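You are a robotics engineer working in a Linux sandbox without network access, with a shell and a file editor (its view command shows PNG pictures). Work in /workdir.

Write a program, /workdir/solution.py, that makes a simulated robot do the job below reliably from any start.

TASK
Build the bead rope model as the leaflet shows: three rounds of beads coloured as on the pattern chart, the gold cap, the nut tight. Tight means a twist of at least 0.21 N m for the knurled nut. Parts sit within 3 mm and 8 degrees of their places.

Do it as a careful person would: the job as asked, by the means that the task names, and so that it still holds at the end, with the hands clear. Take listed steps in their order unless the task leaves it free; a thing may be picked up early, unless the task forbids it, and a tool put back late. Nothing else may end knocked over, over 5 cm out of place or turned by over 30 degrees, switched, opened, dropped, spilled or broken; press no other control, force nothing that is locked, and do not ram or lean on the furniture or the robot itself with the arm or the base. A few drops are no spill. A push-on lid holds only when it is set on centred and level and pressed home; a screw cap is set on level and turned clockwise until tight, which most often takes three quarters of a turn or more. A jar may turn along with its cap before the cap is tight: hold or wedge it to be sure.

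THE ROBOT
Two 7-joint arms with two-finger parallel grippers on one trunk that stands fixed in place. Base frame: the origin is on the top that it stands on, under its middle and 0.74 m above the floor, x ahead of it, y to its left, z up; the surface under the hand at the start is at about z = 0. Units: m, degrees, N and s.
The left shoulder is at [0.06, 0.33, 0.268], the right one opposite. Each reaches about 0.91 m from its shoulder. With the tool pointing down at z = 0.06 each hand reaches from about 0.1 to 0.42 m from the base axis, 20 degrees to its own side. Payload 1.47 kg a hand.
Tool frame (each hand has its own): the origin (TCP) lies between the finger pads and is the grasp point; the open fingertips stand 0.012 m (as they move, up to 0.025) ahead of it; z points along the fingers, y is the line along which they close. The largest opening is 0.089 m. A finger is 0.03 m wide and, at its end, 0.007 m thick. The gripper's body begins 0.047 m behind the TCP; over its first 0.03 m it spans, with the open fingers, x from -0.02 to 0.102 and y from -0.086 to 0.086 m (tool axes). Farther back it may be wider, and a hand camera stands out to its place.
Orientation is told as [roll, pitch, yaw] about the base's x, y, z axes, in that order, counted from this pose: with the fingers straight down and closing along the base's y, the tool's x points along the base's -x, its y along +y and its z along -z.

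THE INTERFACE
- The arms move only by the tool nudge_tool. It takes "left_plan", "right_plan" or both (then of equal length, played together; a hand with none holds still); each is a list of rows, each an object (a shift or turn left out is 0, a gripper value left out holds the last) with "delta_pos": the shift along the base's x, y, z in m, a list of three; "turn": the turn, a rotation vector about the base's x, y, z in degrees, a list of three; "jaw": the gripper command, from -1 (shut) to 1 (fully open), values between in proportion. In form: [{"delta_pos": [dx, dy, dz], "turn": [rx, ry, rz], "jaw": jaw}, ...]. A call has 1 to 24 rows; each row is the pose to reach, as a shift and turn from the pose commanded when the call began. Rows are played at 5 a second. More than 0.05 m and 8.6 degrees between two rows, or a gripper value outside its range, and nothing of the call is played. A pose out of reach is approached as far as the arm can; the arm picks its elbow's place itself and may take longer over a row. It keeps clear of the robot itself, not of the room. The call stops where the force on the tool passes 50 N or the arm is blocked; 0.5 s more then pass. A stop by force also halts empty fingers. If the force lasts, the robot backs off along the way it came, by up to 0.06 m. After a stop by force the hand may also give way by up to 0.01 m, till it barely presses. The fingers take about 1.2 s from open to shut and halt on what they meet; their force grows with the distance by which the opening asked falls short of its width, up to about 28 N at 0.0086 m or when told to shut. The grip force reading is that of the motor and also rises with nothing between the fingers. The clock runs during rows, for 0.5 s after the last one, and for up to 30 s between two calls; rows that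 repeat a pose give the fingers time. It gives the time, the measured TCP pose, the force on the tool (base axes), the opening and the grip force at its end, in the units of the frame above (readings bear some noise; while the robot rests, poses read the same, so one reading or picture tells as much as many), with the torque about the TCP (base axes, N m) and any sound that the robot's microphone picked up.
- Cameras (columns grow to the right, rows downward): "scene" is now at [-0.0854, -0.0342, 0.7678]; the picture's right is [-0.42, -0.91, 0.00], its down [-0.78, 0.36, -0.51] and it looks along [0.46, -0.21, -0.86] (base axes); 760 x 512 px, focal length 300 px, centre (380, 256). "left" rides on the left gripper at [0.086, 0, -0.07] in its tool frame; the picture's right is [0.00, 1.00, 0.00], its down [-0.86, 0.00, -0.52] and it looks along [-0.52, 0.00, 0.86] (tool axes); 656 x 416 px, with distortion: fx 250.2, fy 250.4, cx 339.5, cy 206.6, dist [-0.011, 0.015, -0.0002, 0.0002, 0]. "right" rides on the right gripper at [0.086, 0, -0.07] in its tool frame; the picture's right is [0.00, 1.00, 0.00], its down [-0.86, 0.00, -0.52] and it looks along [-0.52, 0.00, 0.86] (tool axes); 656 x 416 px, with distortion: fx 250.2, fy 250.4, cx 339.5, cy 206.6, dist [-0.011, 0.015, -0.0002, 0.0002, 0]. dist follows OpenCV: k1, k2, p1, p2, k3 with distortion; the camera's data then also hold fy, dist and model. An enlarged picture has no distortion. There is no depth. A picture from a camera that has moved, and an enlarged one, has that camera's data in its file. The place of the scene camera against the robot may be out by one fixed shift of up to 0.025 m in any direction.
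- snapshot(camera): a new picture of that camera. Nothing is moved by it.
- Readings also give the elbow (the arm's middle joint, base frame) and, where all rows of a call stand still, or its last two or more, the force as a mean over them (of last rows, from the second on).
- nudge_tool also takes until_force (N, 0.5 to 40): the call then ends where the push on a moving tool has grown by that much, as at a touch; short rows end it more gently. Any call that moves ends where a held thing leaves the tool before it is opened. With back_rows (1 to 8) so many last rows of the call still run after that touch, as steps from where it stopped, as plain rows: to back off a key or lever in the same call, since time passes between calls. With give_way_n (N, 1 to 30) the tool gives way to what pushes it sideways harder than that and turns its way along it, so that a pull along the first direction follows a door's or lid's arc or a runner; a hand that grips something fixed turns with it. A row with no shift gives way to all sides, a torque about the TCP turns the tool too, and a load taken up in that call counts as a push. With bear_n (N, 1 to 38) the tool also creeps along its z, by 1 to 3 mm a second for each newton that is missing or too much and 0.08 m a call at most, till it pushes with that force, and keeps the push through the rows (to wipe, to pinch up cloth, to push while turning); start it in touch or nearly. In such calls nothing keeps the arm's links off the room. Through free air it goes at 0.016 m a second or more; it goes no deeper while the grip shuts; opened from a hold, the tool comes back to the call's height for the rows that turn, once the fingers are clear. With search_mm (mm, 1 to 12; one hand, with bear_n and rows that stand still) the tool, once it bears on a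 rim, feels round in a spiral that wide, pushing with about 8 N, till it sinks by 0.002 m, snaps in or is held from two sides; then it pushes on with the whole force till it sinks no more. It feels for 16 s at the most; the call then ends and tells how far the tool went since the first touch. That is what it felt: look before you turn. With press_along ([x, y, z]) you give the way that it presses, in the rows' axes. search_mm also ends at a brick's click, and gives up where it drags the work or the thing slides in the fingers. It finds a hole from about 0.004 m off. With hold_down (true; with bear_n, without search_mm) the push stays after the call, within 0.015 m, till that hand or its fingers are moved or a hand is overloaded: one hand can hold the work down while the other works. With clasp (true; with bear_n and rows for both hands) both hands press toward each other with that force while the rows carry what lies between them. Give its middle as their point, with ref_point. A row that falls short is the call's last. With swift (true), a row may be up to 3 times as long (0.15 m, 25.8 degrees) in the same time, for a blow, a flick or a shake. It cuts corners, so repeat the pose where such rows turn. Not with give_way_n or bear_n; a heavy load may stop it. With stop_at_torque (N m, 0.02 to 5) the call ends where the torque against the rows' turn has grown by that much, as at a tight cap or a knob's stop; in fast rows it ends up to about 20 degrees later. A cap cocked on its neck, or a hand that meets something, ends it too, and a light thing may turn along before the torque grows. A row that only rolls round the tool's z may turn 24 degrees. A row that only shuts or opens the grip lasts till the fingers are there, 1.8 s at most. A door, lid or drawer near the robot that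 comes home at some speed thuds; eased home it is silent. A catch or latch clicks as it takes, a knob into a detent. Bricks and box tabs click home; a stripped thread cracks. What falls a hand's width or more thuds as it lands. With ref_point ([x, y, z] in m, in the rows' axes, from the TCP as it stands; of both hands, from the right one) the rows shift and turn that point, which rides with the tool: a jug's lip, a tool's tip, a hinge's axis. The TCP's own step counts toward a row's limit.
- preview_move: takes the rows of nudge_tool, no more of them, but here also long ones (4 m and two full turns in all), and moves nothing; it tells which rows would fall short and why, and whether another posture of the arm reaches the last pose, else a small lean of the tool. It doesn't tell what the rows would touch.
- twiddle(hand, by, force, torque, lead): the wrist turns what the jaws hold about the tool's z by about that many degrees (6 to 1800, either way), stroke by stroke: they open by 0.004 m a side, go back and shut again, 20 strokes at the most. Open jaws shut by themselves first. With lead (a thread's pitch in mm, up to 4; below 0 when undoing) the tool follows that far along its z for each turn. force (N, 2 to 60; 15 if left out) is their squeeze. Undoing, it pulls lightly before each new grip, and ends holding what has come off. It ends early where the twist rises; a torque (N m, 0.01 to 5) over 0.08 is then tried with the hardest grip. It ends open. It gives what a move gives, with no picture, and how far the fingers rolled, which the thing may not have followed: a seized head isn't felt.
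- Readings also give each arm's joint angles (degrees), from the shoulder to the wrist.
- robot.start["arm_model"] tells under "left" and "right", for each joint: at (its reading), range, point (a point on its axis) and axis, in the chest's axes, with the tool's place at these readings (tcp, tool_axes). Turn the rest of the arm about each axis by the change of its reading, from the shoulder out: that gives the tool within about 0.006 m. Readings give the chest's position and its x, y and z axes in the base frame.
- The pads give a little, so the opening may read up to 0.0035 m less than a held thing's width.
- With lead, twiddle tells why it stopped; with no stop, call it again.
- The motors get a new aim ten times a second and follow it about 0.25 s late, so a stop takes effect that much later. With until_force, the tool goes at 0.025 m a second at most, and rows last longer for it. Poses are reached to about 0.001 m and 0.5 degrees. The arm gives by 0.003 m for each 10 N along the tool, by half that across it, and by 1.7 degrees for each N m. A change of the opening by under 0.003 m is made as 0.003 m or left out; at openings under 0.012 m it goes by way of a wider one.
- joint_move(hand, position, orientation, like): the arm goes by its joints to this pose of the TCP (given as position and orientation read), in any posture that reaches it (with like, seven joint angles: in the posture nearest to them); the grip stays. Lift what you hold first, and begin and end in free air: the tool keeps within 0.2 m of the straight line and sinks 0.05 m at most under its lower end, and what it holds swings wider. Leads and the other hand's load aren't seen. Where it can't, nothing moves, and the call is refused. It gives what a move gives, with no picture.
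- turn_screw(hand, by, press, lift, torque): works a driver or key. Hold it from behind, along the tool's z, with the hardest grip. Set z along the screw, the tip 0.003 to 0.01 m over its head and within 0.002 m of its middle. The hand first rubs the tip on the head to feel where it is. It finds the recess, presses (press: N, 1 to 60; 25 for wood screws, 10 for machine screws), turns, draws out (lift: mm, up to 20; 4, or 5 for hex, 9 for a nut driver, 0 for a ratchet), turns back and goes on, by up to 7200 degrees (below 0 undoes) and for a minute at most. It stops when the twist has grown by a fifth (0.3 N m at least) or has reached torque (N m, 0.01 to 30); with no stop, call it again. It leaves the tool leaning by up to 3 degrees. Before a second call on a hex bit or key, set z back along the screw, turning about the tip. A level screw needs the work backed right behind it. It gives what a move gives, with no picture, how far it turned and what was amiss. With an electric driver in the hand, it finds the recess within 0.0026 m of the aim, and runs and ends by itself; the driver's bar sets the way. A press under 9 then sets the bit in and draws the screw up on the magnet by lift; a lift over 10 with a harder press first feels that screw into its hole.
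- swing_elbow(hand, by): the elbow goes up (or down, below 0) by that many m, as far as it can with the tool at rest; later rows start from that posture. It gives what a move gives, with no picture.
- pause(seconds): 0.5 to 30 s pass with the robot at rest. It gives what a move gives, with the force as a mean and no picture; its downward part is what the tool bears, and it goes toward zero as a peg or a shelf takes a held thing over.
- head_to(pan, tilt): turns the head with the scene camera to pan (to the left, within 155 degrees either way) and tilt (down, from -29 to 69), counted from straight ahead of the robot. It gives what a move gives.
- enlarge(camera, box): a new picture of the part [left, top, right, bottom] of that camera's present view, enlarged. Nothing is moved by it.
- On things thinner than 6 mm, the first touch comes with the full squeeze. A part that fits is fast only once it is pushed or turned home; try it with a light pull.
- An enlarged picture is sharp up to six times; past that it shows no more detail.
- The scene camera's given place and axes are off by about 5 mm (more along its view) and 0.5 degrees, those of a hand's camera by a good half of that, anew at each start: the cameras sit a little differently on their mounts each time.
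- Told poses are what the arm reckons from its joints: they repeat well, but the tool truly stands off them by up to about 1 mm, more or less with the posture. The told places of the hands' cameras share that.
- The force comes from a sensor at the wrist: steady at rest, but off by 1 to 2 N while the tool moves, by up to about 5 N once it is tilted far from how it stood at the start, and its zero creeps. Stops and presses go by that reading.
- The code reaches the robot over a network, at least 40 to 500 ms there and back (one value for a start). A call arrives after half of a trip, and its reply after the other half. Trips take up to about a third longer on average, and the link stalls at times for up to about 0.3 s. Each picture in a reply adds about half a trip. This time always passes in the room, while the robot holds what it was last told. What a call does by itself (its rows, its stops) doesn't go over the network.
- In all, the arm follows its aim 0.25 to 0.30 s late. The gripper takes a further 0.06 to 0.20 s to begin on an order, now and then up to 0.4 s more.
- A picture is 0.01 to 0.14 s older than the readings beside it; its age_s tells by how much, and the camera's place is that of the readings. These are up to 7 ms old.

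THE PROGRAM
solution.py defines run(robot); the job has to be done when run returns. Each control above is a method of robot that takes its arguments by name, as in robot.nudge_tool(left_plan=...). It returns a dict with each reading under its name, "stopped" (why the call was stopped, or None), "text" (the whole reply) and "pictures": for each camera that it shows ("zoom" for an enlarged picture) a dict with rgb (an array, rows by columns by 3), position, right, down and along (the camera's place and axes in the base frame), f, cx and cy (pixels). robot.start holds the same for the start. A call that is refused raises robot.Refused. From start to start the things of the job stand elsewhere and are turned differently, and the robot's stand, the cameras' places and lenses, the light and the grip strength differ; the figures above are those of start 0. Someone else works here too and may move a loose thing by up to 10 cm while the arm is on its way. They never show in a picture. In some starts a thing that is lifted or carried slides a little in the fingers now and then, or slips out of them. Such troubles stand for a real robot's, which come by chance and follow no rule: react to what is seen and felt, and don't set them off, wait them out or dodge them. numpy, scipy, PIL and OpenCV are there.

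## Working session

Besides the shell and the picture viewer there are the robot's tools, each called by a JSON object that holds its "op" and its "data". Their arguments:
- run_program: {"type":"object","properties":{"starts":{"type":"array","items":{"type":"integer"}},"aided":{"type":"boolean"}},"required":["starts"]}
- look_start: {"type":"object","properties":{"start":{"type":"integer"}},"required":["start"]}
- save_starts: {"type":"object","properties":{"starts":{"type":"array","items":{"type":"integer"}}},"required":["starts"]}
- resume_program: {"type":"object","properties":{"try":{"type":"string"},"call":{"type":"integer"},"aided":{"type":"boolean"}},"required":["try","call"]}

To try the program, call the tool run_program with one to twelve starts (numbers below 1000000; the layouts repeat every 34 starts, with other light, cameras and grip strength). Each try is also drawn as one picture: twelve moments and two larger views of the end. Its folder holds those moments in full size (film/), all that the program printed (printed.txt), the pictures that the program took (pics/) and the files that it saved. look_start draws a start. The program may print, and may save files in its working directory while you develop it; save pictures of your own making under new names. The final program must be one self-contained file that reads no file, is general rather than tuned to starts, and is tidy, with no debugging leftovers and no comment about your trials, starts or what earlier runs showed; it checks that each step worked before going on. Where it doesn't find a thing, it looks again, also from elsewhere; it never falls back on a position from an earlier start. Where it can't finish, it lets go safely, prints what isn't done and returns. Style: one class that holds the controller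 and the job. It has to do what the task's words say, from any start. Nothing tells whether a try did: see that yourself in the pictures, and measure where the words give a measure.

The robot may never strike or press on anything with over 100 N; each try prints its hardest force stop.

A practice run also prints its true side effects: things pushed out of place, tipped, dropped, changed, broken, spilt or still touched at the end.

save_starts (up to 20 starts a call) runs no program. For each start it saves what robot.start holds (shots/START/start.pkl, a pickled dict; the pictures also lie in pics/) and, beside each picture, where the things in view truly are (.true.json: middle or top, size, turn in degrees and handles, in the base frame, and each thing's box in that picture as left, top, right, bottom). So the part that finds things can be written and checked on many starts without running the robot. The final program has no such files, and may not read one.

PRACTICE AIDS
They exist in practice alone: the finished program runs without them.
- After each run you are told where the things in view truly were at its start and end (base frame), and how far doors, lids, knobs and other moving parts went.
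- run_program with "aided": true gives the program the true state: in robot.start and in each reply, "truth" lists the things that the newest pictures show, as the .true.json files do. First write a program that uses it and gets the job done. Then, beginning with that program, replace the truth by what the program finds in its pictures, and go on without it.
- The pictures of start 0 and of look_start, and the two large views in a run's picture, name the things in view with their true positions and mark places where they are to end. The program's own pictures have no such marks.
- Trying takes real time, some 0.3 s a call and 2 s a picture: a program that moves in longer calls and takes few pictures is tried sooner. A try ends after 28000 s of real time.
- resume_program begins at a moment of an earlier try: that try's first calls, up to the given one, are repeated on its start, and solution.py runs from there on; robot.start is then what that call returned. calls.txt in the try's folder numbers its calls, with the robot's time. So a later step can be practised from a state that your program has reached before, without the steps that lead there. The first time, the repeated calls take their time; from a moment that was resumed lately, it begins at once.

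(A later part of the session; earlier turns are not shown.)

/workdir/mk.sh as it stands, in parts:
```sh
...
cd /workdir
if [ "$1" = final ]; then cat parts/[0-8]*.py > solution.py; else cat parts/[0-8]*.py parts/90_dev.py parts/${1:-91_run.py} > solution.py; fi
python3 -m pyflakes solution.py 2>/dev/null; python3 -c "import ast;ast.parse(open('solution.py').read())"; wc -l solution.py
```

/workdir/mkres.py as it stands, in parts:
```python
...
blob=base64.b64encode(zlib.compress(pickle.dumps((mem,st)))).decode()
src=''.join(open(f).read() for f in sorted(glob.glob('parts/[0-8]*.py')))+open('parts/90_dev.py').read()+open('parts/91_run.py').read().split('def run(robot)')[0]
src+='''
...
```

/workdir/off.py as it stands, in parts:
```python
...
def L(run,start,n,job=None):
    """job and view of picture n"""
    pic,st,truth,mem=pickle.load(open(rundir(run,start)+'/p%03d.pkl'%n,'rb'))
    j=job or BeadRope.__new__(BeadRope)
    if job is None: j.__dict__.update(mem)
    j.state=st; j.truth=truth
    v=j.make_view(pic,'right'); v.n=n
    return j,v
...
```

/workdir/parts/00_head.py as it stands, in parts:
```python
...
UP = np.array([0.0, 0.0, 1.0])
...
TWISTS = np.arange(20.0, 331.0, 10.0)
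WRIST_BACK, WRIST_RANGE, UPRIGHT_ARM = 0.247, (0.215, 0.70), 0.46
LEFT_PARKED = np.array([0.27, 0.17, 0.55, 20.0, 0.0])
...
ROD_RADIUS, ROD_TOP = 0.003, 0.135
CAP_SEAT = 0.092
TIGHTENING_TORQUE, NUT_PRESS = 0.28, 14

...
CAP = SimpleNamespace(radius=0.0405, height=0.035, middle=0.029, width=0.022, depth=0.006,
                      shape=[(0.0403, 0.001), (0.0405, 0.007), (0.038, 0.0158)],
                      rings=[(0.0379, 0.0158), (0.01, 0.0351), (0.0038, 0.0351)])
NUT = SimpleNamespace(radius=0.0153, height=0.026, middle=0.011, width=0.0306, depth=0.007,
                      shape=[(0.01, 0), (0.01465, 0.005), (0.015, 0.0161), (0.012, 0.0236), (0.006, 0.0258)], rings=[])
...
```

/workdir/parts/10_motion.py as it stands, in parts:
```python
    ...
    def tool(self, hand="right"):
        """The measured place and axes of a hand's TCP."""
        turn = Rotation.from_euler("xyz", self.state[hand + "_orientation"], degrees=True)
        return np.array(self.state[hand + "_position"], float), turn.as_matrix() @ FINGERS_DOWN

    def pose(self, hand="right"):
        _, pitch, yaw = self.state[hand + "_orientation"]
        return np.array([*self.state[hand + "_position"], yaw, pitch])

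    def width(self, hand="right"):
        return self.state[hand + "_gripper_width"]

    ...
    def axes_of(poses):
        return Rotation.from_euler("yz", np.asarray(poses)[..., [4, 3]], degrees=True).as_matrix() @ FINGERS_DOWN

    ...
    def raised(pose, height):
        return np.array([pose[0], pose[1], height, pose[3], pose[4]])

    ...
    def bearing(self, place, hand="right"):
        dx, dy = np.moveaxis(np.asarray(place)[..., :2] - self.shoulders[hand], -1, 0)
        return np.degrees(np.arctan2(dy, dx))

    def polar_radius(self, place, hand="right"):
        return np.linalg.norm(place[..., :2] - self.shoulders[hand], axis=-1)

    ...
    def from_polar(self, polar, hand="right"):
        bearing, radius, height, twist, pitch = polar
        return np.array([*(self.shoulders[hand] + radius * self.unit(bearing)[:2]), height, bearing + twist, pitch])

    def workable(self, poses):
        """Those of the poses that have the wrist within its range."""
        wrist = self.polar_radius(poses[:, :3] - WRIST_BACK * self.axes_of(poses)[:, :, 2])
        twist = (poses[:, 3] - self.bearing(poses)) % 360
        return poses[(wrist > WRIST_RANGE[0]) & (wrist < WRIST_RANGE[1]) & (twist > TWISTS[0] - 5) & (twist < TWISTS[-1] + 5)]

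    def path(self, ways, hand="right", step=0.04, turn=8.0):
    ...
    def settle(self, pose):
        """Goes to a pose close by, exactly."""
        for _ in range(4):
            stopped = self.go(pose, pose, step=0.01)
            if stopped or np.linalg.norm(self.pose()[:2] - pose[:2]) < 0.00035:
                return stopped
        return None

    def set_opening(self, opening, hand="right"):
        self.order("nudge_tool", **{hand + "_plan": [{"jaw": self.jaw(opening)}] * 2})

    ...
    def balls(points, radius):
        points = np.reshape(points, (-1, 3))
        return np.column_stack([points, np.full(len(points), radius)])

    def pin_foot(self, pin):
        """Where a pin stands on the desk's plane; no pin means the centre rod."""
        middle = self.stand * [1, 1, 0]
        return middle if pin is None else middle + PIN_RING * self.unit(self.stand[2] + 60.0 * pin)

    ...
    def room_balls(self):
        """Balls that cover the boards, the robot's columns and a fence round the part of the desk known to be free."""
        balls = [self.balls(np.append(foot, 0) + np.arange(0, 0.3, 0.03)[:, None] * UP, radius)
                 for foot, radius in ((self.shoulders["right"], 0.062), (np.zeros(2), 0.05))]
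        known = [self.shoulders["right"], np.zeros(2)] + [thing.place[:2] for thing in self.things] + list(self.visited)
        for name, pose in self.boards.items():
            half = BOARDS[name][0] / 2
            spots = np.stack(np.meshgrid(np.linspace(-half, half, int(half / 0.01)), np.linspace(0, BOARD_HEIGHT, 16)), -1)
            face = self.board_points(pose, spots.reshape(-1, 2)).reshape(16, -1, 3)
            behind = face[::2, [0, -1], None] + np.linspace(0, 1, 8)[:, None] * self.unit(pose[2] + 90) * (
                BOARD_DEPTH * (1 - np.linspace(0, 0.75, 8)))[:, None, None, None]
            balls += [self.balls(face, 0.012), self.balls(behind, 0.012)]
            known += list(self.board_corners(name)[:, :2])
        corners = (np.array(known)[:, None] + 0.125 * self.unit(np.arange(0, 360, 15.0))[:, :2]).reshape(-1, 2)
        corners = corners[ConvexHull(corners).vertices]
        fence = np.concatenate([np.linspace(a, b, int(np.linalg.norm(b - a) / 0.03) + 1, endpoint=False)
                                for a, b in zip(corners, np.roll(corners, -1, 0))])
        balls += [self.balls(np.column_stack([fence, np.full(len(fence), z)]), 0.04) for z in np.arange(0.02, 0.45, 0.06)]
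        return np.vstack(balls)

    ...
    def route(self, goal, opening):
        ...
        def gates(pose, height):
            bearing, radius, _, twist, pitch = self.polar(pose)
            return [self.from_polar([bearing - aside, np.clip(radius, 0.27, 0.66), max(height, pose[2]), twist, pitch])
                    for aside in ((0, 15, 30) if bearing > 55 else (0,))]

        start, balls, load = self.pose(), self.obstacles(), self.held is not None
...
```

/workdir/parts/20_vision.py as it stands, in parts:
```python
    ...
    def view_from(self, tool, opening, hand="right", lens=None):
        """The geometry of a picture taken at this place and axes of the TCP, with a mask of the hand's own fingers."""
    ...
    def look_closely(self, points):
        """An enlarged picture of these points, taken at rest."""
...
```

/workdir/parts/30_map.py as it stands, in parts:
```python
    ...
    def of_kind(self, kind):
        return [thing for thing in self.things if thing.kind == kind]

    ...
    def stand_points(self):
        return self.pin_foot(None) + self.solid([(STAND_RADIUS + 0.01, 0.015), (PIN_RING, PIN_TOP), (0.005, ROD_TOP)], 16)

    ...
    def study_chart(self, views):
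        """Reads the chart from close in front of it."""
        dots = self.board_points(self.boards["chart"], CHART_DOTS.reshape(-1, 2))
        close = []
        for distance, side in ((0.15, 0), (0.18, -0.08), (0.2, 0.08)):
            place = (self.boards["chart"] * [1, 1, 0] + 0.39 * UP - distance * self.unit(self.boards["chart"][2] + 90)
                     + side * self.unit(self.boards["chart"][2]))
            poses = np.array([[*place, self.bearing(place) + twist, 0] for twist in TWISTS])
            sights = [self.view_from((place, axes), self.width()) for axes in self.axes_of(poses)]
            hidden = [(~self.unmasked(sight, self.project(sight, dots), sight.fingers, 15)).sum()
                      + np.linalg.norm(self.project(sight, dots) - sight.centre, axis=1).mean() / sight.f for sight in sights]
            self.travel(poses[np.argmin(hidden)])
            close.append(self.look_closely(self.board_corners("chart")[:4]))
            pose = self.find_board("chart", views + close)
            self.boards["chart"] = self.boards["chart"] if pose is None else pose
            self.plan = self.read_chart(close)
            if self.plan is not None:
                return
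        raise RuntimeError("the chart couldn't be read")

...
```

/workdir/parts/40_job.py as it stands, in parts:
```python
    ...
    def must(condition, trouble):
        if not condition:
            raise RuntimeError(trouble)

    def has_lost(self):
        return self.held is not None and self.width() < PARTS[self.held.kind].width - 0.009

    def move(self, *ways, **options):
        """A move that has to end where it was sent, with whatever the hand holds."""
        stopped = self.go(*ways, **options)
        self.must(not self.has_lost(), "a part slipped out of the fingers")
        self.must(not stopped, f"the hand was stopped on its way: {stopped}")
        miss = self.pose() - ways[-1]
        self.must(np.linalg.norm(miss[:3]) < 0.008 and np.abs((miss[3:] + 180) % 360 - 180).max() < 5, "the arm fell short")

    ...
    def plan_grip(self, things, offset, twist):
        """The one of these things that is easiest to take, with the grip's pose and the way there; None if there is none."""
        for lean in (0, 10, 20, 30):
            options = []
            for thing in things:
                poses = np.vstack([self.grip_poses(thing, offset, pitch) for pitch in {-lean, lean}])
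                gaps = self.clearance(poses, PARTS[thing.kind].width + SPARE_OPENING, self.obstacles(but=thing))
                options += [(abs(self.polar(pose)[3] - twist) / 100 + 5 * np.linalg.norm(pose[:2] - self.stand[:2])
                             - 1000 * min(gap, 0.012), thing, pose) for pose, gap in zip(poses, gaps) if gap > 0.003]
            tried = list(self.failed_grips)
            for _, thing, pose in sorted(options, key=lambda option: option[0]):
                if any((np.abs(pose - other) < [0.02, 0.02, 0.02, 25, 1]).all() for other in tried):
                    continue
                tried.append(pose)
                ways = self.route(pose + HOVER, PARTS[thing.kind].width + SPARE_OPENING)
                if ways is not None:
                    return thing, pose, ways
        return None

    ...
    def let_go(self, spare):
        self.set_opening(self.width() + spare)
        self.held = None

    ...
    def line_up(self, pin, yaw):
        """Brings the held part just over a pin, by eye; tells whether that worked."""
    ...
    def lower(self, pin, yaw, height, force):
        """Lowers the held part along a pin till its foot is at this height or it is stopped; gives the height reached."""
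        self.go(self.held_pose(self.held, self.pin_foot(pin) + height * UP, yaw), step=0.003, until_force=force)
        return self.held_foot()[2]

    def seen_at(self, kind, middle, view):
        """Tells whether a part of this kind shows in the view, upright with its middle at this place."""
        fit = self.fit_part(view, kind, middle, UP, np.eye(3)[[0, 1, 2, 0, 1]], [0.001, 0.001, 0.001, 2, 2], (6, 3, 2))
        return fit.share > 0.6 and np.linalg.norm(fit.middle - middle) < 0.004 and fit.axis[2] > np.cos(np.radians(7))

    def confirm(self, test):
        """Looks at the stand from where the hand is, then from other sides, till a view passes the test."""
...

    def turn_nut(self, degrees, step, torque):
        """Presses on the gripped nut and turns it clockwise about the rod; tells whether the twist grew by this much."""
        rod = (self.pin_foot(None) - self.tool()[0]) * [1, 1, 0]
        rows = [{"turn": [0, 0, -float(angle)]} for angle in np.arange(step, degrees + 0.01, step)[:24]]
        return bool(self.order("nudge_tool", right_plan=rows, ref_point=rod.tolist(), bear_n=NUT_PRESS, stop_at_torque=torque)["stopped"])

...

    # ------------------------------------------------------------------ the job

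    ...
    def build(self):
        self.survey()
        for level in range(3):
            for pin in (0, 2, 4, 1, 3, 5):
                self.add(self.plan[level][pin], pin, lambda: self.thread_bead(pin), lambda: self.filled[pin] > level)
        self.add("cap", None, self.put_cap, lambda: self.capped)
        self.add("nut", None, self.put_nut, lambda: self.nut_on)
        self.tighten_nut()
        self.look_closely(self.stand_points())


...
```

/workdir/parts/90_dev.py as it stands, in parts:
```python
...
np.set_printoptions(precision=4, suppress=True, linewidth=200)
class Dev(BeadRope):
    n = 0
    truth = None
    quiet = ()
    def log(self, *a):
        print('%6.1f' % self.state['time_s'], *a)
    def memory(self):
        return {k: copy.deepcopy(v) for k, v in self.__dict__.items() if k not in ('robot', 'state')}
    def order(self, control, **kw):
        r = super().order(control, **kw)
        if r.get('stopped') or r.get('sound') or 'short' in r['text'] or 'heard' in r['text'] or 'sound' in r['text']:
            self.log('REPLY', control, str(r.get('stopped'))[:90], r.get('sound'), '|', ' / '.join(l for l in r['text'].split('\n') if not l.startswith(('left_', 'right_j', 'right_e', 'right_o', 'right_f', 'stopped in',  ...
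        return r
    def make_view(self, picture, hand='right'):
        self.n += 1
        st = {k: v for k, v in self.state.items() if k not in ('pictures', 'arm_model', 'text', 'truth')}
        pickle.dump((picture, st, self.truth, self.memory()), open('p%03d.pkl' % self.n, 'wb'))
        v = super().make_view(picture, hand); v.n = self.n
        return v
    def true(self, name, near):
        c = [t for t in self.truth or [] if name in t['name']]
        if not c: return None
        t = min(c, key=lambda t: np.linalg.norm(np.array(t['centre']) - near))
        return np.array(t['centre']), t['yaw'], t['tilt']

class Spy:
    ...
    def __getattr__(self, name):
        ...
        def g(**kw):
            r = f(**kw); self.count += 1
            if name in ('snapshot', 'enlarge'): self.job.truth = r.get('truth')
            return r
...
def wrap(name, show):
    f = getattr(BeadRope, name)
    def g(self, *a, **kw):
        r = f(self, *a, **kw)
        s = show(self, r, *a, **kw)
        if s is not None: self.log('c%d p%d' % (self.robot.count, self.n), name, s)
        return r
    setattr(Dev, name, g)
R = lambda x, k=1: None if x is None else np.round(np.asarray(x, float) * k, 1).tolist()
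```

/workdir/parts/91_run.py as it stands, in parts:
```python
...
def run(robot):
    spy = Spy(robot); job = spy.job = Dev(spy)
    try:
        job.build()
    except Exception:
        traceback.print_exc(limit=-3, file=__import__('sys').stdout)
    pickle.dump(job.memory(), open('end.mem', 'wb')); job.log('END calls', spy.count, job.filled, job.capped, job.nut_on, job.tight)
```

View /workdir/v/a.png

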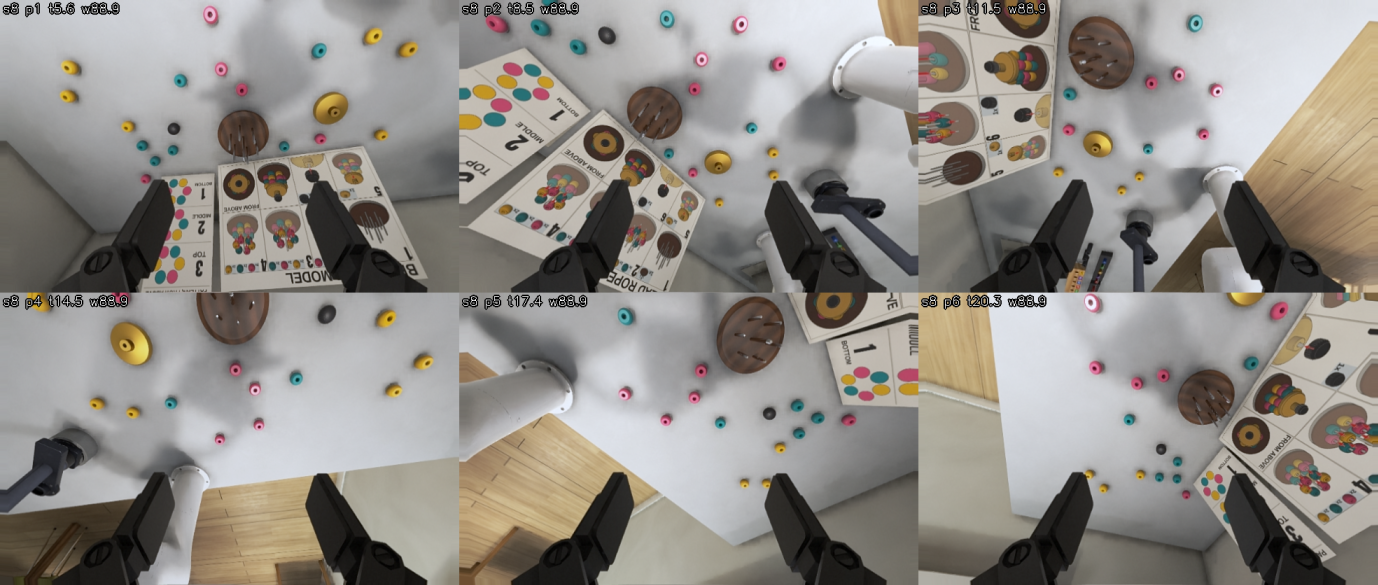

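```bash
cd /workdir; python3 - <<'EOF'
def sub(f, a, b):
    s=open(f).read(); assert a in s, (f,a); open(f,'w').write(s.replace(a,b,1))
j='parts/40_job.py'; h='parts/00_head.py'; m='parts/10_motion.py'; mp='parts/30_map.py'
sub(h,"WRIST_BACK, WRIST_RANGE, UPRIGHT_ARM = 0.247, (0.215, 0.70), 0.46","SHOULDER_HEIGHT, WRIST_BACK, WRIST_RANGE, UPRIGHT_ARM = 0.268, 0.247, (0.215, 0.70), 0.46")
sub(h,"TIGHTENING_TORQUE, NUT_PRESS = 0.28, 14","NUT_GRIP, NUT_PRESS, TIGHTENING_TORQUE = 0.148, 8, 0.26")
sub(m,'''        wrist = self.polar_radius(poses[:, :3] - WRIST_BACK * self.axes_of(poses)[:, :, 2])
        twist = (poses[:, 3] - self.bearing(poses)) % 360
        return poses[(wrist > WRIST_RANGE[0]) & (wrist < WRIST_RANGE[1]) & (twist > TWISTS[0] - 5) & (twist < TWISTS[-1] + 5)]
''','''        wrists = poses[:, :3] - WRIST_BACK * self.axes_of(poses)[:, :, 2]
        radius, twist = self.polar_radius(wrists), (poses[:, 3] - self.bearing(poses)) % 360
        return poses[(radius > WRIST_RANGE[0]) & (np.hypot(radius, wrists[:, 2] - SHOULDER_HEIGHT) < WRIST_RANGE[1])
                     & (twist > TWISTS[0] - 5) & (twist < TWISTS[-1] + 5)]

    def drawn_in(self, pose):
        """The pose, moved along its bearing to where the hand can swing and turn freely."""
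        polar = self.polar(pose)
        polar[1] = np.clip(polar[1], 0.27, np.sqrt(WRIST_RANGE[1] ** 2 - (pose[2] + WRIST_BACK - SHOULDER_HEIGHT) ** 2) - 0.02)
        return self.from_polar(polar)
''')
sub(m,'''            bearing, radius, _, twist, pitch = self.polar(pose)
            return [self.from_polar([bearing - aside, np.clip(radius, 0.27, 0.66), max(height, pose[2]), twist, pitch])
                    for aside in ((0, 15, 30) if bearing > 55 else (0,))]
''','''            polar = self.polar(self.drawn_in(self.raised(pose, max(height, pose[2]))))
            return [self.from_polar(polar - [aside, 0, 0, 0, 0]) for aside in ((0, 15, 30) if polar[0] > 55 else (0, 5))]
''')
sub(m,"balls += [self.balls(face, 0.012), self.balls(behind, 0.012)]","balls += [self.balls(face, 0.008), self.balls(behind, 0.008)]")
sub(m,'''[thing.place[:2] for thing in self.things] + list(self.visited)
''','''[thing.place[:2] for thing in self.things] + self.visited
        if self.stand is not None:
            known += list(self.stand_points()[:, :2])
''')
sub(mp,'''            poses = np.array([[*place, self.bearing(place) + twist, 0] for twist in TWISTS])
            sights = [self.view_from((place, axes), self.width()) for axes in self.axes_of(poses)]
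''','''            poses = np.array([self.drawn_in(np.array([*place, self.bearing(place) + twist, 0])) for twist in TWISTS])
            sights = [self.view_from((pose[:3], self.axes_of(pose)), self.width()) for pose in poses]
''')
sub(j,'''        for lean in (0, 10, 20, 30):''','''        for pitches in ((0,), (-10, 10), (-20, 20), (-30, 30), (40,)):''')
sub(j,"for pitch in {-lean, lean}])","for pitch in pitches])")
s=open(j).read(); a=s.index("    def turn_nut"); b=s.index("    # ------------------------------------------------------------------ the job")
s=s[:a]+'''    def turn_nut(self, degrees, rest):
        """Turns the gripped nut clockwise about the rod, pressing on it so that the stand keeps still; gives the twist felt.

        The hand yields to sideways forces; rest is the reading with nothing in the hand.
        """
        rod = (self.pin_foot(None) - self.tool()[0]) * [1, 1, 0]
        shift = 0.00012 * np.subtract(self.state["right_wrist_force"], rest["right_wrist_force"]) * [1, 1, 0]
        rows = [{"turn": [0, 0, -angle], "delta_pos": shift.tolist()} for angle in range(5, degrees + 1, 5)]
        reply = self.order("nudge_tool", right_plan=rows, ref_point=rod.tolist(), bear_n=NUT_PRESS)
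        self.must(not reply["stopped"], f"the hand was stopped while turning the nut: {reply['stopped']}")
        return reply["right_ft_torque"][2] - rest["right_ft_torque"][2]

    def put_nut(self):
        """Tries once to set the held nut on the rod and to start it on the thread."""
        yaw = self.bearing(self.stand) + 270
        if not self.line_up(None, yaw):
            return
        rest = dict(self.state)
        if self.lower(None, yaw, CAP_SEAT + CAP.height - 0.003, 4) < ROD_TOP - 0.0015 and not self.has_lost():
            self.turn_nut(90, rest)
            self.let_go(0.008)
            self.nut_on = True
        else:
            self.move(self.raised(self.pose(), 0.19), step=0.02)

    def grip_nut(self, height, twist):
        """Takes a new grip on the nut, centred on the rod; gives the reading from just before."""
        self.set_opening(NUT.width + 0.008)
        self.must(not self.settle(np.array([*self.stand[:2], height, self.bearing(self.stand) + twist, 0])), "the hand was stopped at the nut")
        rest = self.order("pause", seconds=0.5)
        self.set_opening(NUT.width - 0.012)
        self.must(abs(self.width() - NUT.width) < 0.004, "the nut isn't on the rod")
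        return rest

    def tighten_nut(self):
        """Runs the nut down, then turns it on in short steps till it takes the tightening torque."""
        for height in (0.005, 0.001, 0):
            self.grip_nut(NUT_GRIP + height, 180)
            reply = self.order("twiddle", hand="right", by=1800, force=15, torque=0.07, lead=1)
            if "rose" in reply["text"] or reply["stopped"]:
                break
        for _ in range(2):
            rest, twists = self.grip_nut(NUT_GRIP, TWISTS[-1] - 5), []
            while len(twists) < 12 and self.pose()[2] > NUT_GRIP - 0.004:
                twists.append(self.turn_nut(25, rest))
                if sum(twist >= TIGHTENING_TORQUE for twist in twists) >= 3:
                    self.tight = True
                    break
            if self.tight:
                break
        self.set_opening(NUT.width + 0.012)
        self.move(self.raised(self.pose(), 0.2), step=0.02)
        self.confirm(lambda view: self.seen_at("nut", self.pin_foot(None) + (CAP_SEAT + CAP.height + NUT.middle) * UP, view))

'''+s[b:]
s=s.replace("        self.tighten_nut()\n        self.look_closely(self.stand_points())\n","        self.tighten_nut()\n")
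open(j,'w').write(s)
r='parts/91_run.py'
s=open(r).read(); import re
s=re.sub(r"wrap\('turn_nut'.*\nwrap\('twist_felt'.*\n","wrap('turn_nut', lambda s, r, d, z: (round(r, 2), R(s.pose()[:3] - s.pin_foot(None), 1e3), R(s.polar(s.pose())[3]), s.state['right_wrist_force'], s.width(), int(time.time() - T0)))\nwrap('grip_nut', lambda s, r, *a: (R(s.pose()[:3] - s.pin_foot(None), 1e3), r['right_wrist_force'], r['right_ft_torque'], s.state['right_wrist_force'], s.width(), int(time.time() - T0)))\n",s)
open(r,'w').write(s)
d='parts/90_dev.py'
sub(d,"class Dev(BeadRope):","T0 = time.time()\nclass Cut(Exception): pass\nclass Dev(BeadRope):")
sub(d,"            r = f(**kw); self.count += 1","            if self.count > 1400 or time.time() - T0 > 1500: raise Cut('dev limit')\n            r = f(**kw); self.count += 1")
sub(d,"if r.get('stopped') or","if control == 'twiddle' or r.get('stopped') or")
sub(r,"job.log('END calls', spy.count,","job.log('END', int(time.time() - T0), 's real, calls', spy.count,")
EOF
./mk.sh; python3 - <<'EOF'
import os; os.chdir('/workdir')
from off import *
j,v=L(18,8,120); j.failed_grips=[]
r=j.plan_grip(j.of_kind('pink'),0.005,180); print(r and (j.polar(r[1]),[j.polar(w) for w in r[2]]))
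EOF
```

```text
1470 solution.py
(array([ -1.66  ,   0.7647,   0.0307, 230.3207,  30.    ]), [array([ 21.7151,   0.4808,   0.1902, 272.7849,  -0.7   ]), array([ -1.66  ,   0.6593,   0.19  , 230.3207,  30.    ])])
```

{"op": "run_program", "data": {"starts": [0,4,8,13], "aided": true}}

```text
start 0: the program ran to its end; ended at 1248 s after 773 calls; force stops 0; side effects: none; picture: runs/019_start0/film.png
truly, at the start (base frame, m): pin stand middle [0.485, -0.253, 0.068], turned 133.0 degrees; pink model bead middle [0.567, -0.359, 0.011], turned 110.0 degrees; yellow model bead middle [0.594, -0.566, 0.011], turned -127.0 degrees; teal model bead middle [0.651, -0.453, 0.011], turned 54.0 degrees; pink model bead middle [0.403, -0.163, 0.011], turned 133.0 degrees; yellow model bead middle [0.206, -0.226, 0.011], turned 107.0 degrees; teal model bead middle [0.816, -0.461, 0.011], turned -133.0 degrees; teal model bead middle [0.592, -0.204, 0.011], turned -47.0 degrees; pink model bead middle [0.538, -0.506, 0.011], turned 1.0 degrees; yellow model bead middle [0.155, -0.257, 0.011], turned -147.0 degrees; teal model bead middle [0.363, -0.439, 0.011], turned -64.0 degrees; pink model bead middle [0.27, -0.355, 0.011], turned -63.0 degrees; yellow model bead middle [0.386, -0.548, 0.011], turned 101.0 degrees; yellow model bead middle [0.7, -0.295, 0.011], turned 128.0 degrees; teal model bead middle [0.287, -0.248, 0.011], turned 174.0 degrees; pink model bead middle [0.65, -0.386, 0.011], turned -137.0 degrees
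truly, at the end (base frame, m): pin stand middle [0.485, -0.253, 0.068], turned 133.0 degrees; pink model bead middle [0.507, -0.277, 0.037], turned 140.0 degrees; yellow model bead middle [0.495, -0.221, 0.059], turned -89.0 degrees; teal model bead middle [0.453, -0.259, 0.081], turned 77.0 degrees; pink model bead middle [0.463, -0.229, 0.037], turned 127.0 degrees; yellow model bead middle [0.508, -0.276, 0.081], turned -119.0 degrees; teal model bead middle [0.518, -0.245, 0.081], turned -132.0 degrees; teal model bead middle [0.476, -0.284, 0.037], turned -46.0 degrees; pink model bead middle [0.495, -0.221, 0.081], turned 50.0 degrees; yellow model bead middle [0.462, -0.228, 0.081], turned 67.0 degrees; teal model bead middle [0.463, -0.229, 0.059], turned -22.0 degrees; pink model bead middle [0.517, -0.246, 0.059], turned -34.0 degrees; yellow model bead middle [0.517, -0.246, 0.037], turned 146.0 degrees; yellow model bead middle [0.453, -0.261, 0.037], turned 136.0 degrees; teal model bead middle [0.508, -0.277, 0.059], turned 178.0 degrees; pink model bead middle [0.452, -0.261, 0.059], turned -131.0 degrees
 3])
1009.0 c708 p135 plan_grip ('nut', [665.0, -614.8], [220.0, 0.0], [0.19, 0.19], 0.0)
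1018.3 c716 p138 fit_resting (0.72, [-4.4, -1.7], [0.0, -0.0, 1.0])
1026.9 c720 p138 take (0.0297, [0.5, 0.0, 16.9])
1033.9 c725 p139 fit_held [1.0, [0.8, 0.1, 16.5], [0.2, -0.2]]
1033.9 c725 p139 fit_stand [484.5, -252.9, -47.6]
1043.3 c733 p140 fit_held [0.88, [0.8, 0.1, 16.6], [-0.3, -0.4]]
1043.3 c733 p140 fit_stand [484.6, -252.9, -47.7]
1049.4 REPLY nudge_tool stopped in row 5 (right hand): the force on the tool changed by as much as was asked; the  None | right_position: [0.4847, -0.2537, 0.1595] / right_wrist_force: [0.0, 0.5, 1.2] / right_gripper_width: 0.0297
1049.4 c737 p140 lower (None, [124.0, 131.9], [0.0, 0.5, 1.2])
1053.8 c738 p140 turn_nut (0.03, [-0.9, 0.0, 159.6], 180.1, [-3.5, -0.5, 7.0], 0.0297, 450)
1064.7 c746 p140 grip_nut ([0.3, -0.1, 153.2], [0.0, 0.3, 0.9], [-0.05, 0.0, -0.02], [-0.5, 2.1, 1.2], 0.029, 459)
1132.1 REPLY twiddle None None | right_position: [0.485, -0.2526, 0.15] / right_wrist_force: [0.0, 0.6, 1.0] / right_mean force: [0.08, 0.57, 0.98] / right_gripper_width: 0.0441 / fingers rolled: 1050.0 / strokes: 7
1145.4 c754 p140 grip_nut ([0.2, 0.1, 149.0], [-0.2, 0.5, 0.9], [-0.08, -0.04, -0.02], [-0.4, 1.8, 1.0], 0.0287, 592)
1217.1 REPLY twiddle the twist at the wrist rose to the torque asked for None | right_position: [0.484, -0.2523, 0.1456] / right_wrist_force: [0.2, 0.8, 0.5] / right_mean force: [0.18, 0.89, 0.67] / right_gripper_width: 0.0441 / fingers rolled: 999.0 / strokes: 8 / stopped: the twist at the wrist rose to the torque asked for
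1231.9 c763 p140 grip_nut ([-0.2, 0.1, 148.2], [-0.2, 0.7, 0.2], [-0.1, -0.02, -0.03], [-0.4, 0.1, 0.6], 0.0297, 716)
1233.7 c764 p140 turn_nut (0.18, [-0.1, 0.2, 148.1], 300.0, [-3.8, -0.3, 6.7], 0.0297, 718)
1235.5 c765 p140 turn_nut (0.25, [0.0, 0.2, 148.1], 275.6, [-2.6, 0.9, 6.0], 0.0297, 721)
1237.5 c766 p140 turn_nut (0.21, [0.1, 0.3, 147.2], 250.3, [0.7, 0.4, 4.9], 0.0287, 724)
1239.4 c767 p140 turn_nut (0.44, [0.4, 0.4, 147.0], 226.0, [-3.2, -0.1, 7.6], 0.0287, 727)
1241.3 c768 p140 turn_nut (0.37, [1.0, 0.8, 146.3], 200.6, [0.1, 0.5, 5.6], 0.0297, 730)
1243.1 c769 p140 turn_nut (0.39, [1.5, -0.2, 144.6], 175.7, [0.9, 1.0, 5.4], 0.029, 733)
1247.8 c773 p141 fit_stand [484.6, -252.8, -47.7]
1247.8 c773 p141 seen_at (True, 'nut', 0.83, [0.6, 0.1, 0.4], [-0.6, -0.2])
1247.8 c773 p141 confirm (True, [3, 3, 3, 3, 3, 3])
1247.8 END 736 s real, calls 773 [3, 3, 3, 3, 3, 3] True True True

start 4: the program ran to its end; ended at 1202 s after 825 calls; force stops 0; side effects: none; picture: runs/019_start4/film.png
truly, at the start (base frame, m): pin stand middle [0.476, -0.298, 0.068], turned -140.0 degrees; pink model bead middle [0.593, -0.512, 0.011], turned 163.0 degrees; yellow model bead middle [0.392, -0.378, 0.011], turned -152.0 degrees; teal model bead middle [0.652, -0.396, 0.011], turned 48.0 degrees; yellow model bead middle [0.314, -0.405, 0.011], turned -88.0 degrees; teal model bead middle [0.316, -0.482, 0.011], turned 66.0 degrees; teal model bead middle [0.503, -0.636, 0.011], turned -103.0 degrees; pink model bead middle [0.297, -0.295, 0.011], turned -135.0 degrees; yellow model bead middle [0.215, 0.075, 0.011], turned -161.0 degrees; teal model bead middle [0.24, 0.021, 0.011], turned 74.0 degrees; pink model bead middle [0.079, 0.05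, 0.011], turned 56.0 degrees; yellow model bead middle [0.553, -0.578, 0.011], turned 91.0 degrees; yellow model bead middle [0.616, -0.314, 0.011], turned -103.0 degrees; teal model bead middle [0.519, -0.463, 0.011], turned -160.0 degrees; pink model bead middle [0.595, -0.23, 0.011], turned -178.0 degrees; yellow model bead middle [0.368, -0.13, 0.011], turned 76.0 degrees
truly, at the end (base frame, m): pin stand middle [0.476, -0.298, 0.068], turned -140.0 degrees; pink model bead middle [0.45, -0.318, 0.059], turned -161.0 degrees; yellow model bead middle [0.451, -0.319, 0.037], turned -128.0 degrees; teal model bead middle [0.482, -0.33, 0.037], turned 89.0 degrees; yellow model bead middle [0.47, -0.266, 0.059], turned -71.0 degrees; teal model bead middle [0.506, -0.31, 0.059], turned 121.0 degrees; teal model bead middle [0.451, -0.319, 0.081], turned -46.0 degrees; pink model bead middle [0.445, -0.287, 0.037], turned -134.0 degrees; yellow model bead middle [0.444, -0.287, 0.081], turned 139.0 degrees; teal model bead middle [0.502, -0.277, 0.081], turned 12.0 degrees; pink model bead middle [0.47, -0.266, 0.081], turned -69.0 degrees; yellow model bead middle [0.506, -0.31, 0.081], turned -176.0 degrees; yellow model bead middle [0.501, -0.277, 0.037], turned -62.0 degrees; teal model bead middle [0.469, -0.265, 0.037], turned -122.0 degrees; pink model bead middle [0.5, -0.277, 0.059], turned 70.0 degrees; yellow model bead middle [0.482, -0.33, 0.059], turned 73.0 degrees
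, -298.2, -18.7]
 991.0 c782 p149 fit_held [0.97, [-0.5, -0.1, 17.2], [1.5, 0.5]]
 991.0 c782 p149 fit_stand [475.3, -298.3, -18.6]
 995.1 REPLY nudge_tool stopped in row 5 (right hand): the force on the tool changed by as much as was asked; the  None | right_position: [0.4757, -0.2986, 0.1601] / right_wrist_force: [0.1, -0.9, 1.2] / right_gripper_width: 0.0301
 995.1 c785 p149 lower (None, [124.0, 131.9], [0.1, -0.9, 1.2])
 999.4 c786 p149 turn_nut (0.03, [0.1, 0.1, 159.8], 180.3, [-2.5, -1.0, 7.1], 0.0301, 463)
1007.1 c792 p149 grip_nut ([0.5, 0.2, 152.9], [0.5, -0.9, 0.5], [0.14, 0.08, 0.01], [1.0, -0.8, 1.0], 0.0294, 474)
1073.9 REPLY twiddle None None | right_position: [0.4759, -0.2982, 0.1507] / right_wrist_force: [0.6, -0.6, 1.5] / right_mean force: [0.74, -0.7, 1.16] / right_gripper_width: 0.0448 / fingers rolled: 1050.0 / strokes: 7
1082.5 c797 p149 grip_nut ([0.3, 0.2, 149.3], [0.6, -0.8, 1.1], [0.13, 0.11, 0.01], [0.4, 0.3, 1.4], 0.0294, 670)
1158.2 REPLY twiddle the twist at the wrist rose to the torque asked for None | right_position: [0.4758, -0.2981, 0.1459] / right_wrist_force: [0.3, -0.8, 1.0] / right_mean force: [0.45, -0.58, 0.89] / right_gripper_width: 0.0448 / fingers rolled: 999.0 / strokes: 8 / stopped: the twist at the wrist rose to the torque asked for
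1171.7 c806 p149 grip_nut ([-0.2, 0.4, 147.6], [0.5, -0.8, 1.3], [0.13, 0.1, 0.01], [1.4, 1.3, 1.3], 0.0291, 795)
1173.3 c807 p149 turn_nut (0.14, [-0.0, 0.6, 147.5], 300.0, [-2.2, 0.2, 7.3], 0.0291, 798)
1175.1 c808 p149 turn_nut (0.25, [0.1, 0.6, 147.4], 275.2, [-1.7, -0.3, 7.4], 0.0291, 801)
1176.8 c809 p149 turn_nut (0.12, [0.2, 0.3, 145.8], 250.2, [-2.2, -0.2, 7.1], 0.0294, 803)
1178.4 c810 p149 turn_nut (0.29, [0.6, 0.4, 144.8], 225.4, [0.4, -0.4, 7.4], 0.0291, 806)
1180.1 c811 p149 turn_nut (0.09, [0.3, 0.1, 142.3], 200.0, [-1.2, 0.4, 6.6], 0.0288, 809)
1191.9 c818 p149 grip_nut ([0.4, 0.3, 148.2], [0.5, -0.5, 0.8], [0.09, 0.1, 0.01], [0.1, -1.2, 1.0], 0.0294, 814)
1193.5 c819 p149 turn_nut (0.21, [0.6, -0.4, 146.9], 300.3, [-1.8, -2.3, 7.6], 0.0294, 816)
1195.2 c820 p149 turn_nut (0.26, [0.3, 0.8, 145.1], 275.3, [-0.8, -0.1, 6.4], 0.0291, 819)
1197.0 c821 p149 turn_nut (0.27, [0.2, -0.4, 142.9], 250.2, [-0.8, -2.4, 6.4], 0.0288, 821)
1201.3 c825 p150 fit_stand [475.3, -298.5, -19.8]
1201.3 c825 p150 seen_at (True, 'nut', 0.93, [0.5, 0.9, 0.5], [-0.1, -0.4])
1201.3 c825 p150 confirm (True, [3, 3, 3, 3, 3, 3])
1201.3 END 824 s real, calls 825 [3, 3, 3, 3, 3, 3] True True False

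start 8: the program ran to its end; ended at 1236 s after 730 calls; force stops 0; side effects: none; picture: runs/019_start8/film.png
truly, at the start (base frame, m): pin stand middle [0.522, -0.187, 0.068], turned -128.0 degrees; pink model bead middle [0.827, -0.347, 0.011], turned 50.0 degrees; yellow model bead middle [0.605, -0.596, 0.011], turned 117.0 degrees; teal model bead middle [0.712, -0.398, 0.011], turned -97.0 degrees; pink model bead middle [0.25, -0.326, 0.011], turned 47.0 degrees; yellow model bead middle [0.165, -0.02, 0.011], turned 31.0 degrees; teal model bead middle [0.677, -0.321, 0.011], turned 136.0 degrees; teal model bead middle [0.743, -0.348, 0.011], turned 136.0 degrees; pink model bead middle [0.348, -0.387, 0.011], turned -68.0 degrees; yellow model bead middle [0.192, -0.1, 0.011], turned -53.0 degrees; teal model bead middle [0.492, -0.384, 0.011], turned 18.0 degrees; pink model bead middle [0.418, -0.32, 0.011], turned -135.0 degrees; yellow model bead middle [0.678, -0.59, 0.011], turned 108.0 degrees; yellow model bead middle [0.676, -0.448, 0.011], turned 105.0 degrees; teal model bead middle [0.271, -0.17, 0.011], turned -120.0 degrees; pink model bead middle [0.414, -0.006, 0.011], turned 102.0 degrees
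truly, at the end (base frame, m): pin stand middle [0.522, -0.187, 0.068], turned -128.0 degrees; pink model bead middle [0.502, -0.212, 0.081], turned 145.0 degrees; yellow model bead middle [0.502, -0.212, 0.059], turned 161.0 degrees; teal model bead middle [0.51, -0.156, 0.059], turned -48.0 degrees; pink model bead middle [0.542, -0.16, 0.081], turned -105.0 degrees; yellow model bead middle [0.543, -0.16, 0.059], turned -4.0 degrees; teal model bead middle [0.501, -0.212, 0.037], turned 164.0 degrees; teal model bead middle [0.489, -0.182, 0.081], turned 171.0 degrees; pink model bead middle [0.554, -0.191, 0.059], turned -21.0 degrees; yellow model bead middle [0.555, -0.191, 0.037], turned -75.0 degrees; teal model bead middle [0.542, -0.161, 0.037], turned 64.0 degrees; pink model bead middle [0.51, -0.156, 0.037], turned -96.0 degrees; yellow model bead middle [0.509, -0.156, 0.081], turned 150.0 degrees; yellow model bead middle [0.489, -0.182, 0.037], turned 153.0 degrees; teal model bead middle [0.534, -0.217, 0.059], turned -139.0 degrees; pink model bead middle [0.489, -0.182, 0.059], turned 80.0 degrees
8 p132 plan_grip ('nut', [612.5, -344.4], [180.0, 0.0], [0.19, 0.19], 0.0)
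1010.6 c676 p135 fit_resting (0.82, [-5.6, -1.9], [-0.0, -0.0, 1.0])
1017.9 c680 p135 take (0.0299, [0.2, -0.0, 17.6])
1025.7 c685 p136 fit_held [1.0, [0.3, -0.1, 17.7], [1.0, 0.0]]
1025.7 c685 p136 fit_stand [520.6, -187.1, -67.2]
1034.1 c692 p137 fit_held [0.94, [0.1, -0.1, 17.8], [1.0, 0.3]]
1034.1 c692 p137 fit_stand [520.6, -187.0, -66.9]
1041.6 REPLY nudge_tool stopped in row 5 (right hand): the force on the tool changed by as much as was asked; the  None | right_position: [0.5212, -0.1876, 0.1606] / right_wrist_force: [0.0, -0.5, 1.1] / right_gripper_width: 0.0299
1041.6 c697 p137 lower (None, [124.0, 131.8], [0.0, -0.5, 1.1])
1046.0 c698 p137 turn_nut (0.03, [-0.2, -0.1, 160.1], 180.0, [-0.8, -1.9, 7.1], 0.0299, 451)
1057.3 c706 p137 grip_nut ([0.2, 0.1, 153.6], [-0.3, -0.2, 0.4], [0.04, -0.04, 0.02], [0.7, -2.9, 0.5], 0.0297, 463)
1122.6 REPLY twiddle None None | right_position: [0.5213, -0.1868, 0.1498] / right_wrist_force: [-0.2, 0.0, 0.2] / right_mean force: [-0.25, 0.19, 0.34] / right_gripper_width: 0.0449 / fingers rolled: 1050.0 / strokes: 7
1135.7 c714 p137 grip_nut ([-0.7, -0.5, 149.4], [-0.2, 0.0, 0.3], [0.0, -0.03, 0.01], [0.1, -2.3, 0.6], 0.0297, 599)
1208.7 REPLY twiddle the twist at the wrist rose to the torque asked for None | right_position: [0.5209, -0.1868, 0.1463] / right_wrist_force: [-0.2, -0.1, 0.1] / right_mean force: [-0.29, -0.11, 0.29] / right_gripper_width: 0.0449 / fingers rolled: 999.0 / strokes: 8 / stopped: the twist at the wrist rose to the torque asked for
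1219.7 c720 p137 grip_nut ([0.3, 0.3, 148.4], [0.0, -0.1, 0.5], [0.01, 0.0, 0.01], [0.7, 1.5, 0.5], 0.0297, 713)
1221.7 c721 p137 turn_nut (0.15, [0.4, 0.5, 148.3], 300.6, [-3.7, -0.1, 8.1], 0.0297, 716)
1223.5 c722 p137 turn_nut (0.26, [0.6, 0.5, 148.2], 275.6, [-2.4, 1.1, 7.5], 0.0297, 719)
1225.4 c723 p137 turn_nut (0.25, [0.7, -0.7, 147.4], 250.8, [-0.5, 0.5, 6.0], 0.0297, 722)
1227.2 c724 p137 turn_nut (0.43, [0.4, -0.6, 146.3], 226.0, [-1.4, 0.9, 7.2], 0.0288, 725)
1229.1 c725 p137 turn_nut (0.22, [-0.1, -0.7, 144.5], 200.7, [-0.8, 1.1, 6.5], 0.0297, 728)
1231.0 c726 p137 turn_nut (0.33, [-0.3, -0.2, 143.3], 175.8, [-0.8, 0.8, 6.2], 0.0297, 731)
1235.7 c730 p138 fit_stand [520.7, -187.0, -67.3]
1235.7 c730 p138 seen_at (True, 'nut', 0.9, [1.1, 0.2, 0.3], [-0.2, 0.4])
1235.7 c730 p138 confirm (True, [3, 3, 3, 3, 3, 3])
1235.7 END 734 s real, calls 730 [3, 3, 3, 3, 3, 3] True True True

start 13: the program ran to its end; ended at 1116 s after 789 calls; force stops 0; side effects: none; picture: runs/019_start13/film.png
truly, at the start (base frame, m): pin stand middle [0.358, -0.162, 0.068], turned 35.0 degrees; pink model bead middle [0.406, -0.327, 0.011], turned 111.0 degrees; yellow model bead middle [0.208, -0.268, 0.011], turned 36.0 degrees; teal model bead middle [0.508, -0.334, 0.011], turned 19.0 degrees; pink model bead middle [0.152, 0.009, 0.011], turned -56.0 degrees; yellow model bead middle [0.099, -0.156, 0.011], turned -45.0 degrees; teal model bead middle [0.618, -0.408, 0.011], turned -112.0 degrees; teal model bead middle [0.5, -0.405, 0.011], turned -53.0 degrees; pink model bead middle [0.561, -0.179, 0.011], turned -26.0 degrees; yellow model bead middle [0.384, -0.012, 0.011], turned 7.0 degrees; teal model bead middle [0.179, -0.166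, 0.011], turned 124.0 degrees; pink model bead middle [0.422, -0.446, 0.011], turned -3.0 degrees; yellow model bead middle [0.487, -0.206, 0.011], turned 37.0 degrees; yellow model bead middle [0.561, -0.5, 0.011], turned -154.0 degrees; teal model bead middle [0.252, 0.132, 0.011], turned -126.0 degrees; pink model bead middle [0.123, -0.099, 0.011], turned -102.0 degrees
truly, at the end (base frame, m): pin stand middle [0.358, -0.161, 0.068], turned 35.0 degrees; pink model bead middle [0.388, -0.175, 0.037], turned 154.0 degrees; yellow model bead middle [0.327, -0.149, 0.081], turned -90.0 degrees; teal model bead middle [0.355, -0.128, 0.037], turned 66.0 degrees; pink model bead middle [0.354, -0.128, 0.081], turned -86.0 degrees; yellow model bead middle [0.387, -0.175, 0.081], turned 37.0 degrees; teal model bead middle [0.327, -0.148, 0.059], turned -48.0 degrees; pink model bead middle [0.328, -0.148, 0.037], turned -17.0 degrees; yellow model bead middle [0.33, -0.181, 0.037], turned -35.0 degrees; teal model bead middle [0.384, -0.143, 0.081], turned 111.0 degrees; yellow model bead middle [0.384, -0.143, 0.037], turned 113.0 degrees; teal model bead middle [0.387, -0.175, 0.059], turned -135.0 degrees; pink model bead middle [0.384, -0.143, 0.059], turned -118.0 degrees; yellow model bead middle [0.354, -0.129, 0.059], turned 39.0 degrees; teal model bead middle [0.331, -0.181, 0.081], turned -87.0 degrees; pink model bead middle [0.331, -0.181, 0.059], turned -16.0 degrees
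force: [0.7, 0.42, 0.12] / right_gripper_width: 0.0445 / fingers rolled: 880.0 / strokes: 6
1060.3 REPLY nudge_tool None None | right_position: [0.3572, -0.1606, 0.1469] / right_wrist_force: [0.6, 0.4, 0.2] / right_gripper_width: 0.0384 / right hand out of reach, approached as far as the arm can: row 3 (row 3: the arm would meet the robot's body; short by 0.0 m and 3.0 degrees)
1061.2 REPLY nudge_tool None None | right_position: [0.357, -0.1608, 0.1469] / right_wrist_force: [0.7, 0.5, 0.2] / right_gripper_width: 0.0384 / right hand out of reach, approached as far as the arm can: row 1 (row 1: the arm would meet the robot's body; short by 0.0 m and 8.0 degrees)
1062.0 REPLY nudge_tool None None | right_position: [0.357, -0.1608, 0.1469] / right_wrist_force: [0.6, 0.4, 0.3] / right_gripper_width: 0.0384 / right hand out of reach, approached as far as the arm can: row 1 (row 1: the arm would meet the robot's body; short by 0.0 m and 8.0 degrees)
1062.8 REPLY nudge_tool None None | right_position: [0.357, -0.1608, 0.147] / right_wrist_force: [0.4, 0.5, 0.3] / right_gripper_width: 0.0384 / right hand out of reach, approached as far as the arm can: row 1 (row 1: the arm would meet the robot's body; short by 0.0 m and 8.0 degrees)
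1065.4 c771 p145 grip_nut ([-0.6, 0.3, 147.0], [0.8, 0.5, 0.2], [-0.07, 0.1, 0.01], [0.0, -1.1, 0.3], 0.0296, 709)
1087.9 REPLY twiddle the twist at the wrist rose to the torque asked for None | right_position: [0.3577, -0.1616, 0.1469] / right_wrist_force: [0.4, 0.9, 0.0] / right_mean force: [0.58, 0.7, 0.2] / right_gripper_width: 0.0449 / fingers rolled: 63.0 / strokes: 3 / stopped: the twist at the wrist rose to the torque asked for
1103.3 c780 p145 grip_nut ([0.2, 0.3, 147.7], [0.3, 0.8, 0.0], [-0.11, 0.01, 0.01], [0.4, 1.3, 0.3], 0.0296, 743)
1105.0 c781 p145 turn_nut (0.15, [0.2, 0.2, 147.7], 300.2, [-3.2, -1.0, 7.5], 0.0296, 745)
1106.8 c782 p145 turn_nut (0.19, [0.4, -0.3, 147.1], 275.4, [0.5, 0.4, 5.2], 0.0293, 748)
1108.4 c783 p145 turn_nut (0.36, [0.2, -0.4, 146.8], 250.4, [-0.9, -0.3, 7.6], 0.0289, 751)
1110.1 c784 p145 turn_nut (0.48, [-0.1, -0.3, 146.6], 226.0, [-1.0, -0.5, 8.4], 0.0289, 754)
1111.7 c785 p145 turn_nut (0.26, [0.1, 0.1, 145.1], 200.2, [-0.8, -0.4, 7.3], 0.0296, 757)
1115.9 c789 p146 fit_stand [357.2, -161.6, -23.7]
1115.9 c789 p146 seen_at (True, 'nut', 0.75, [0.4, 0.3, 0.4], [-0.2, -0.2])
1115.9 c789 p146 confirm (True, [3, 3, 3, 3, 3, 3])
1115.9 END 759 s real, calls 789 [3, 3, 3, 3, 3, 3] True True True
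```

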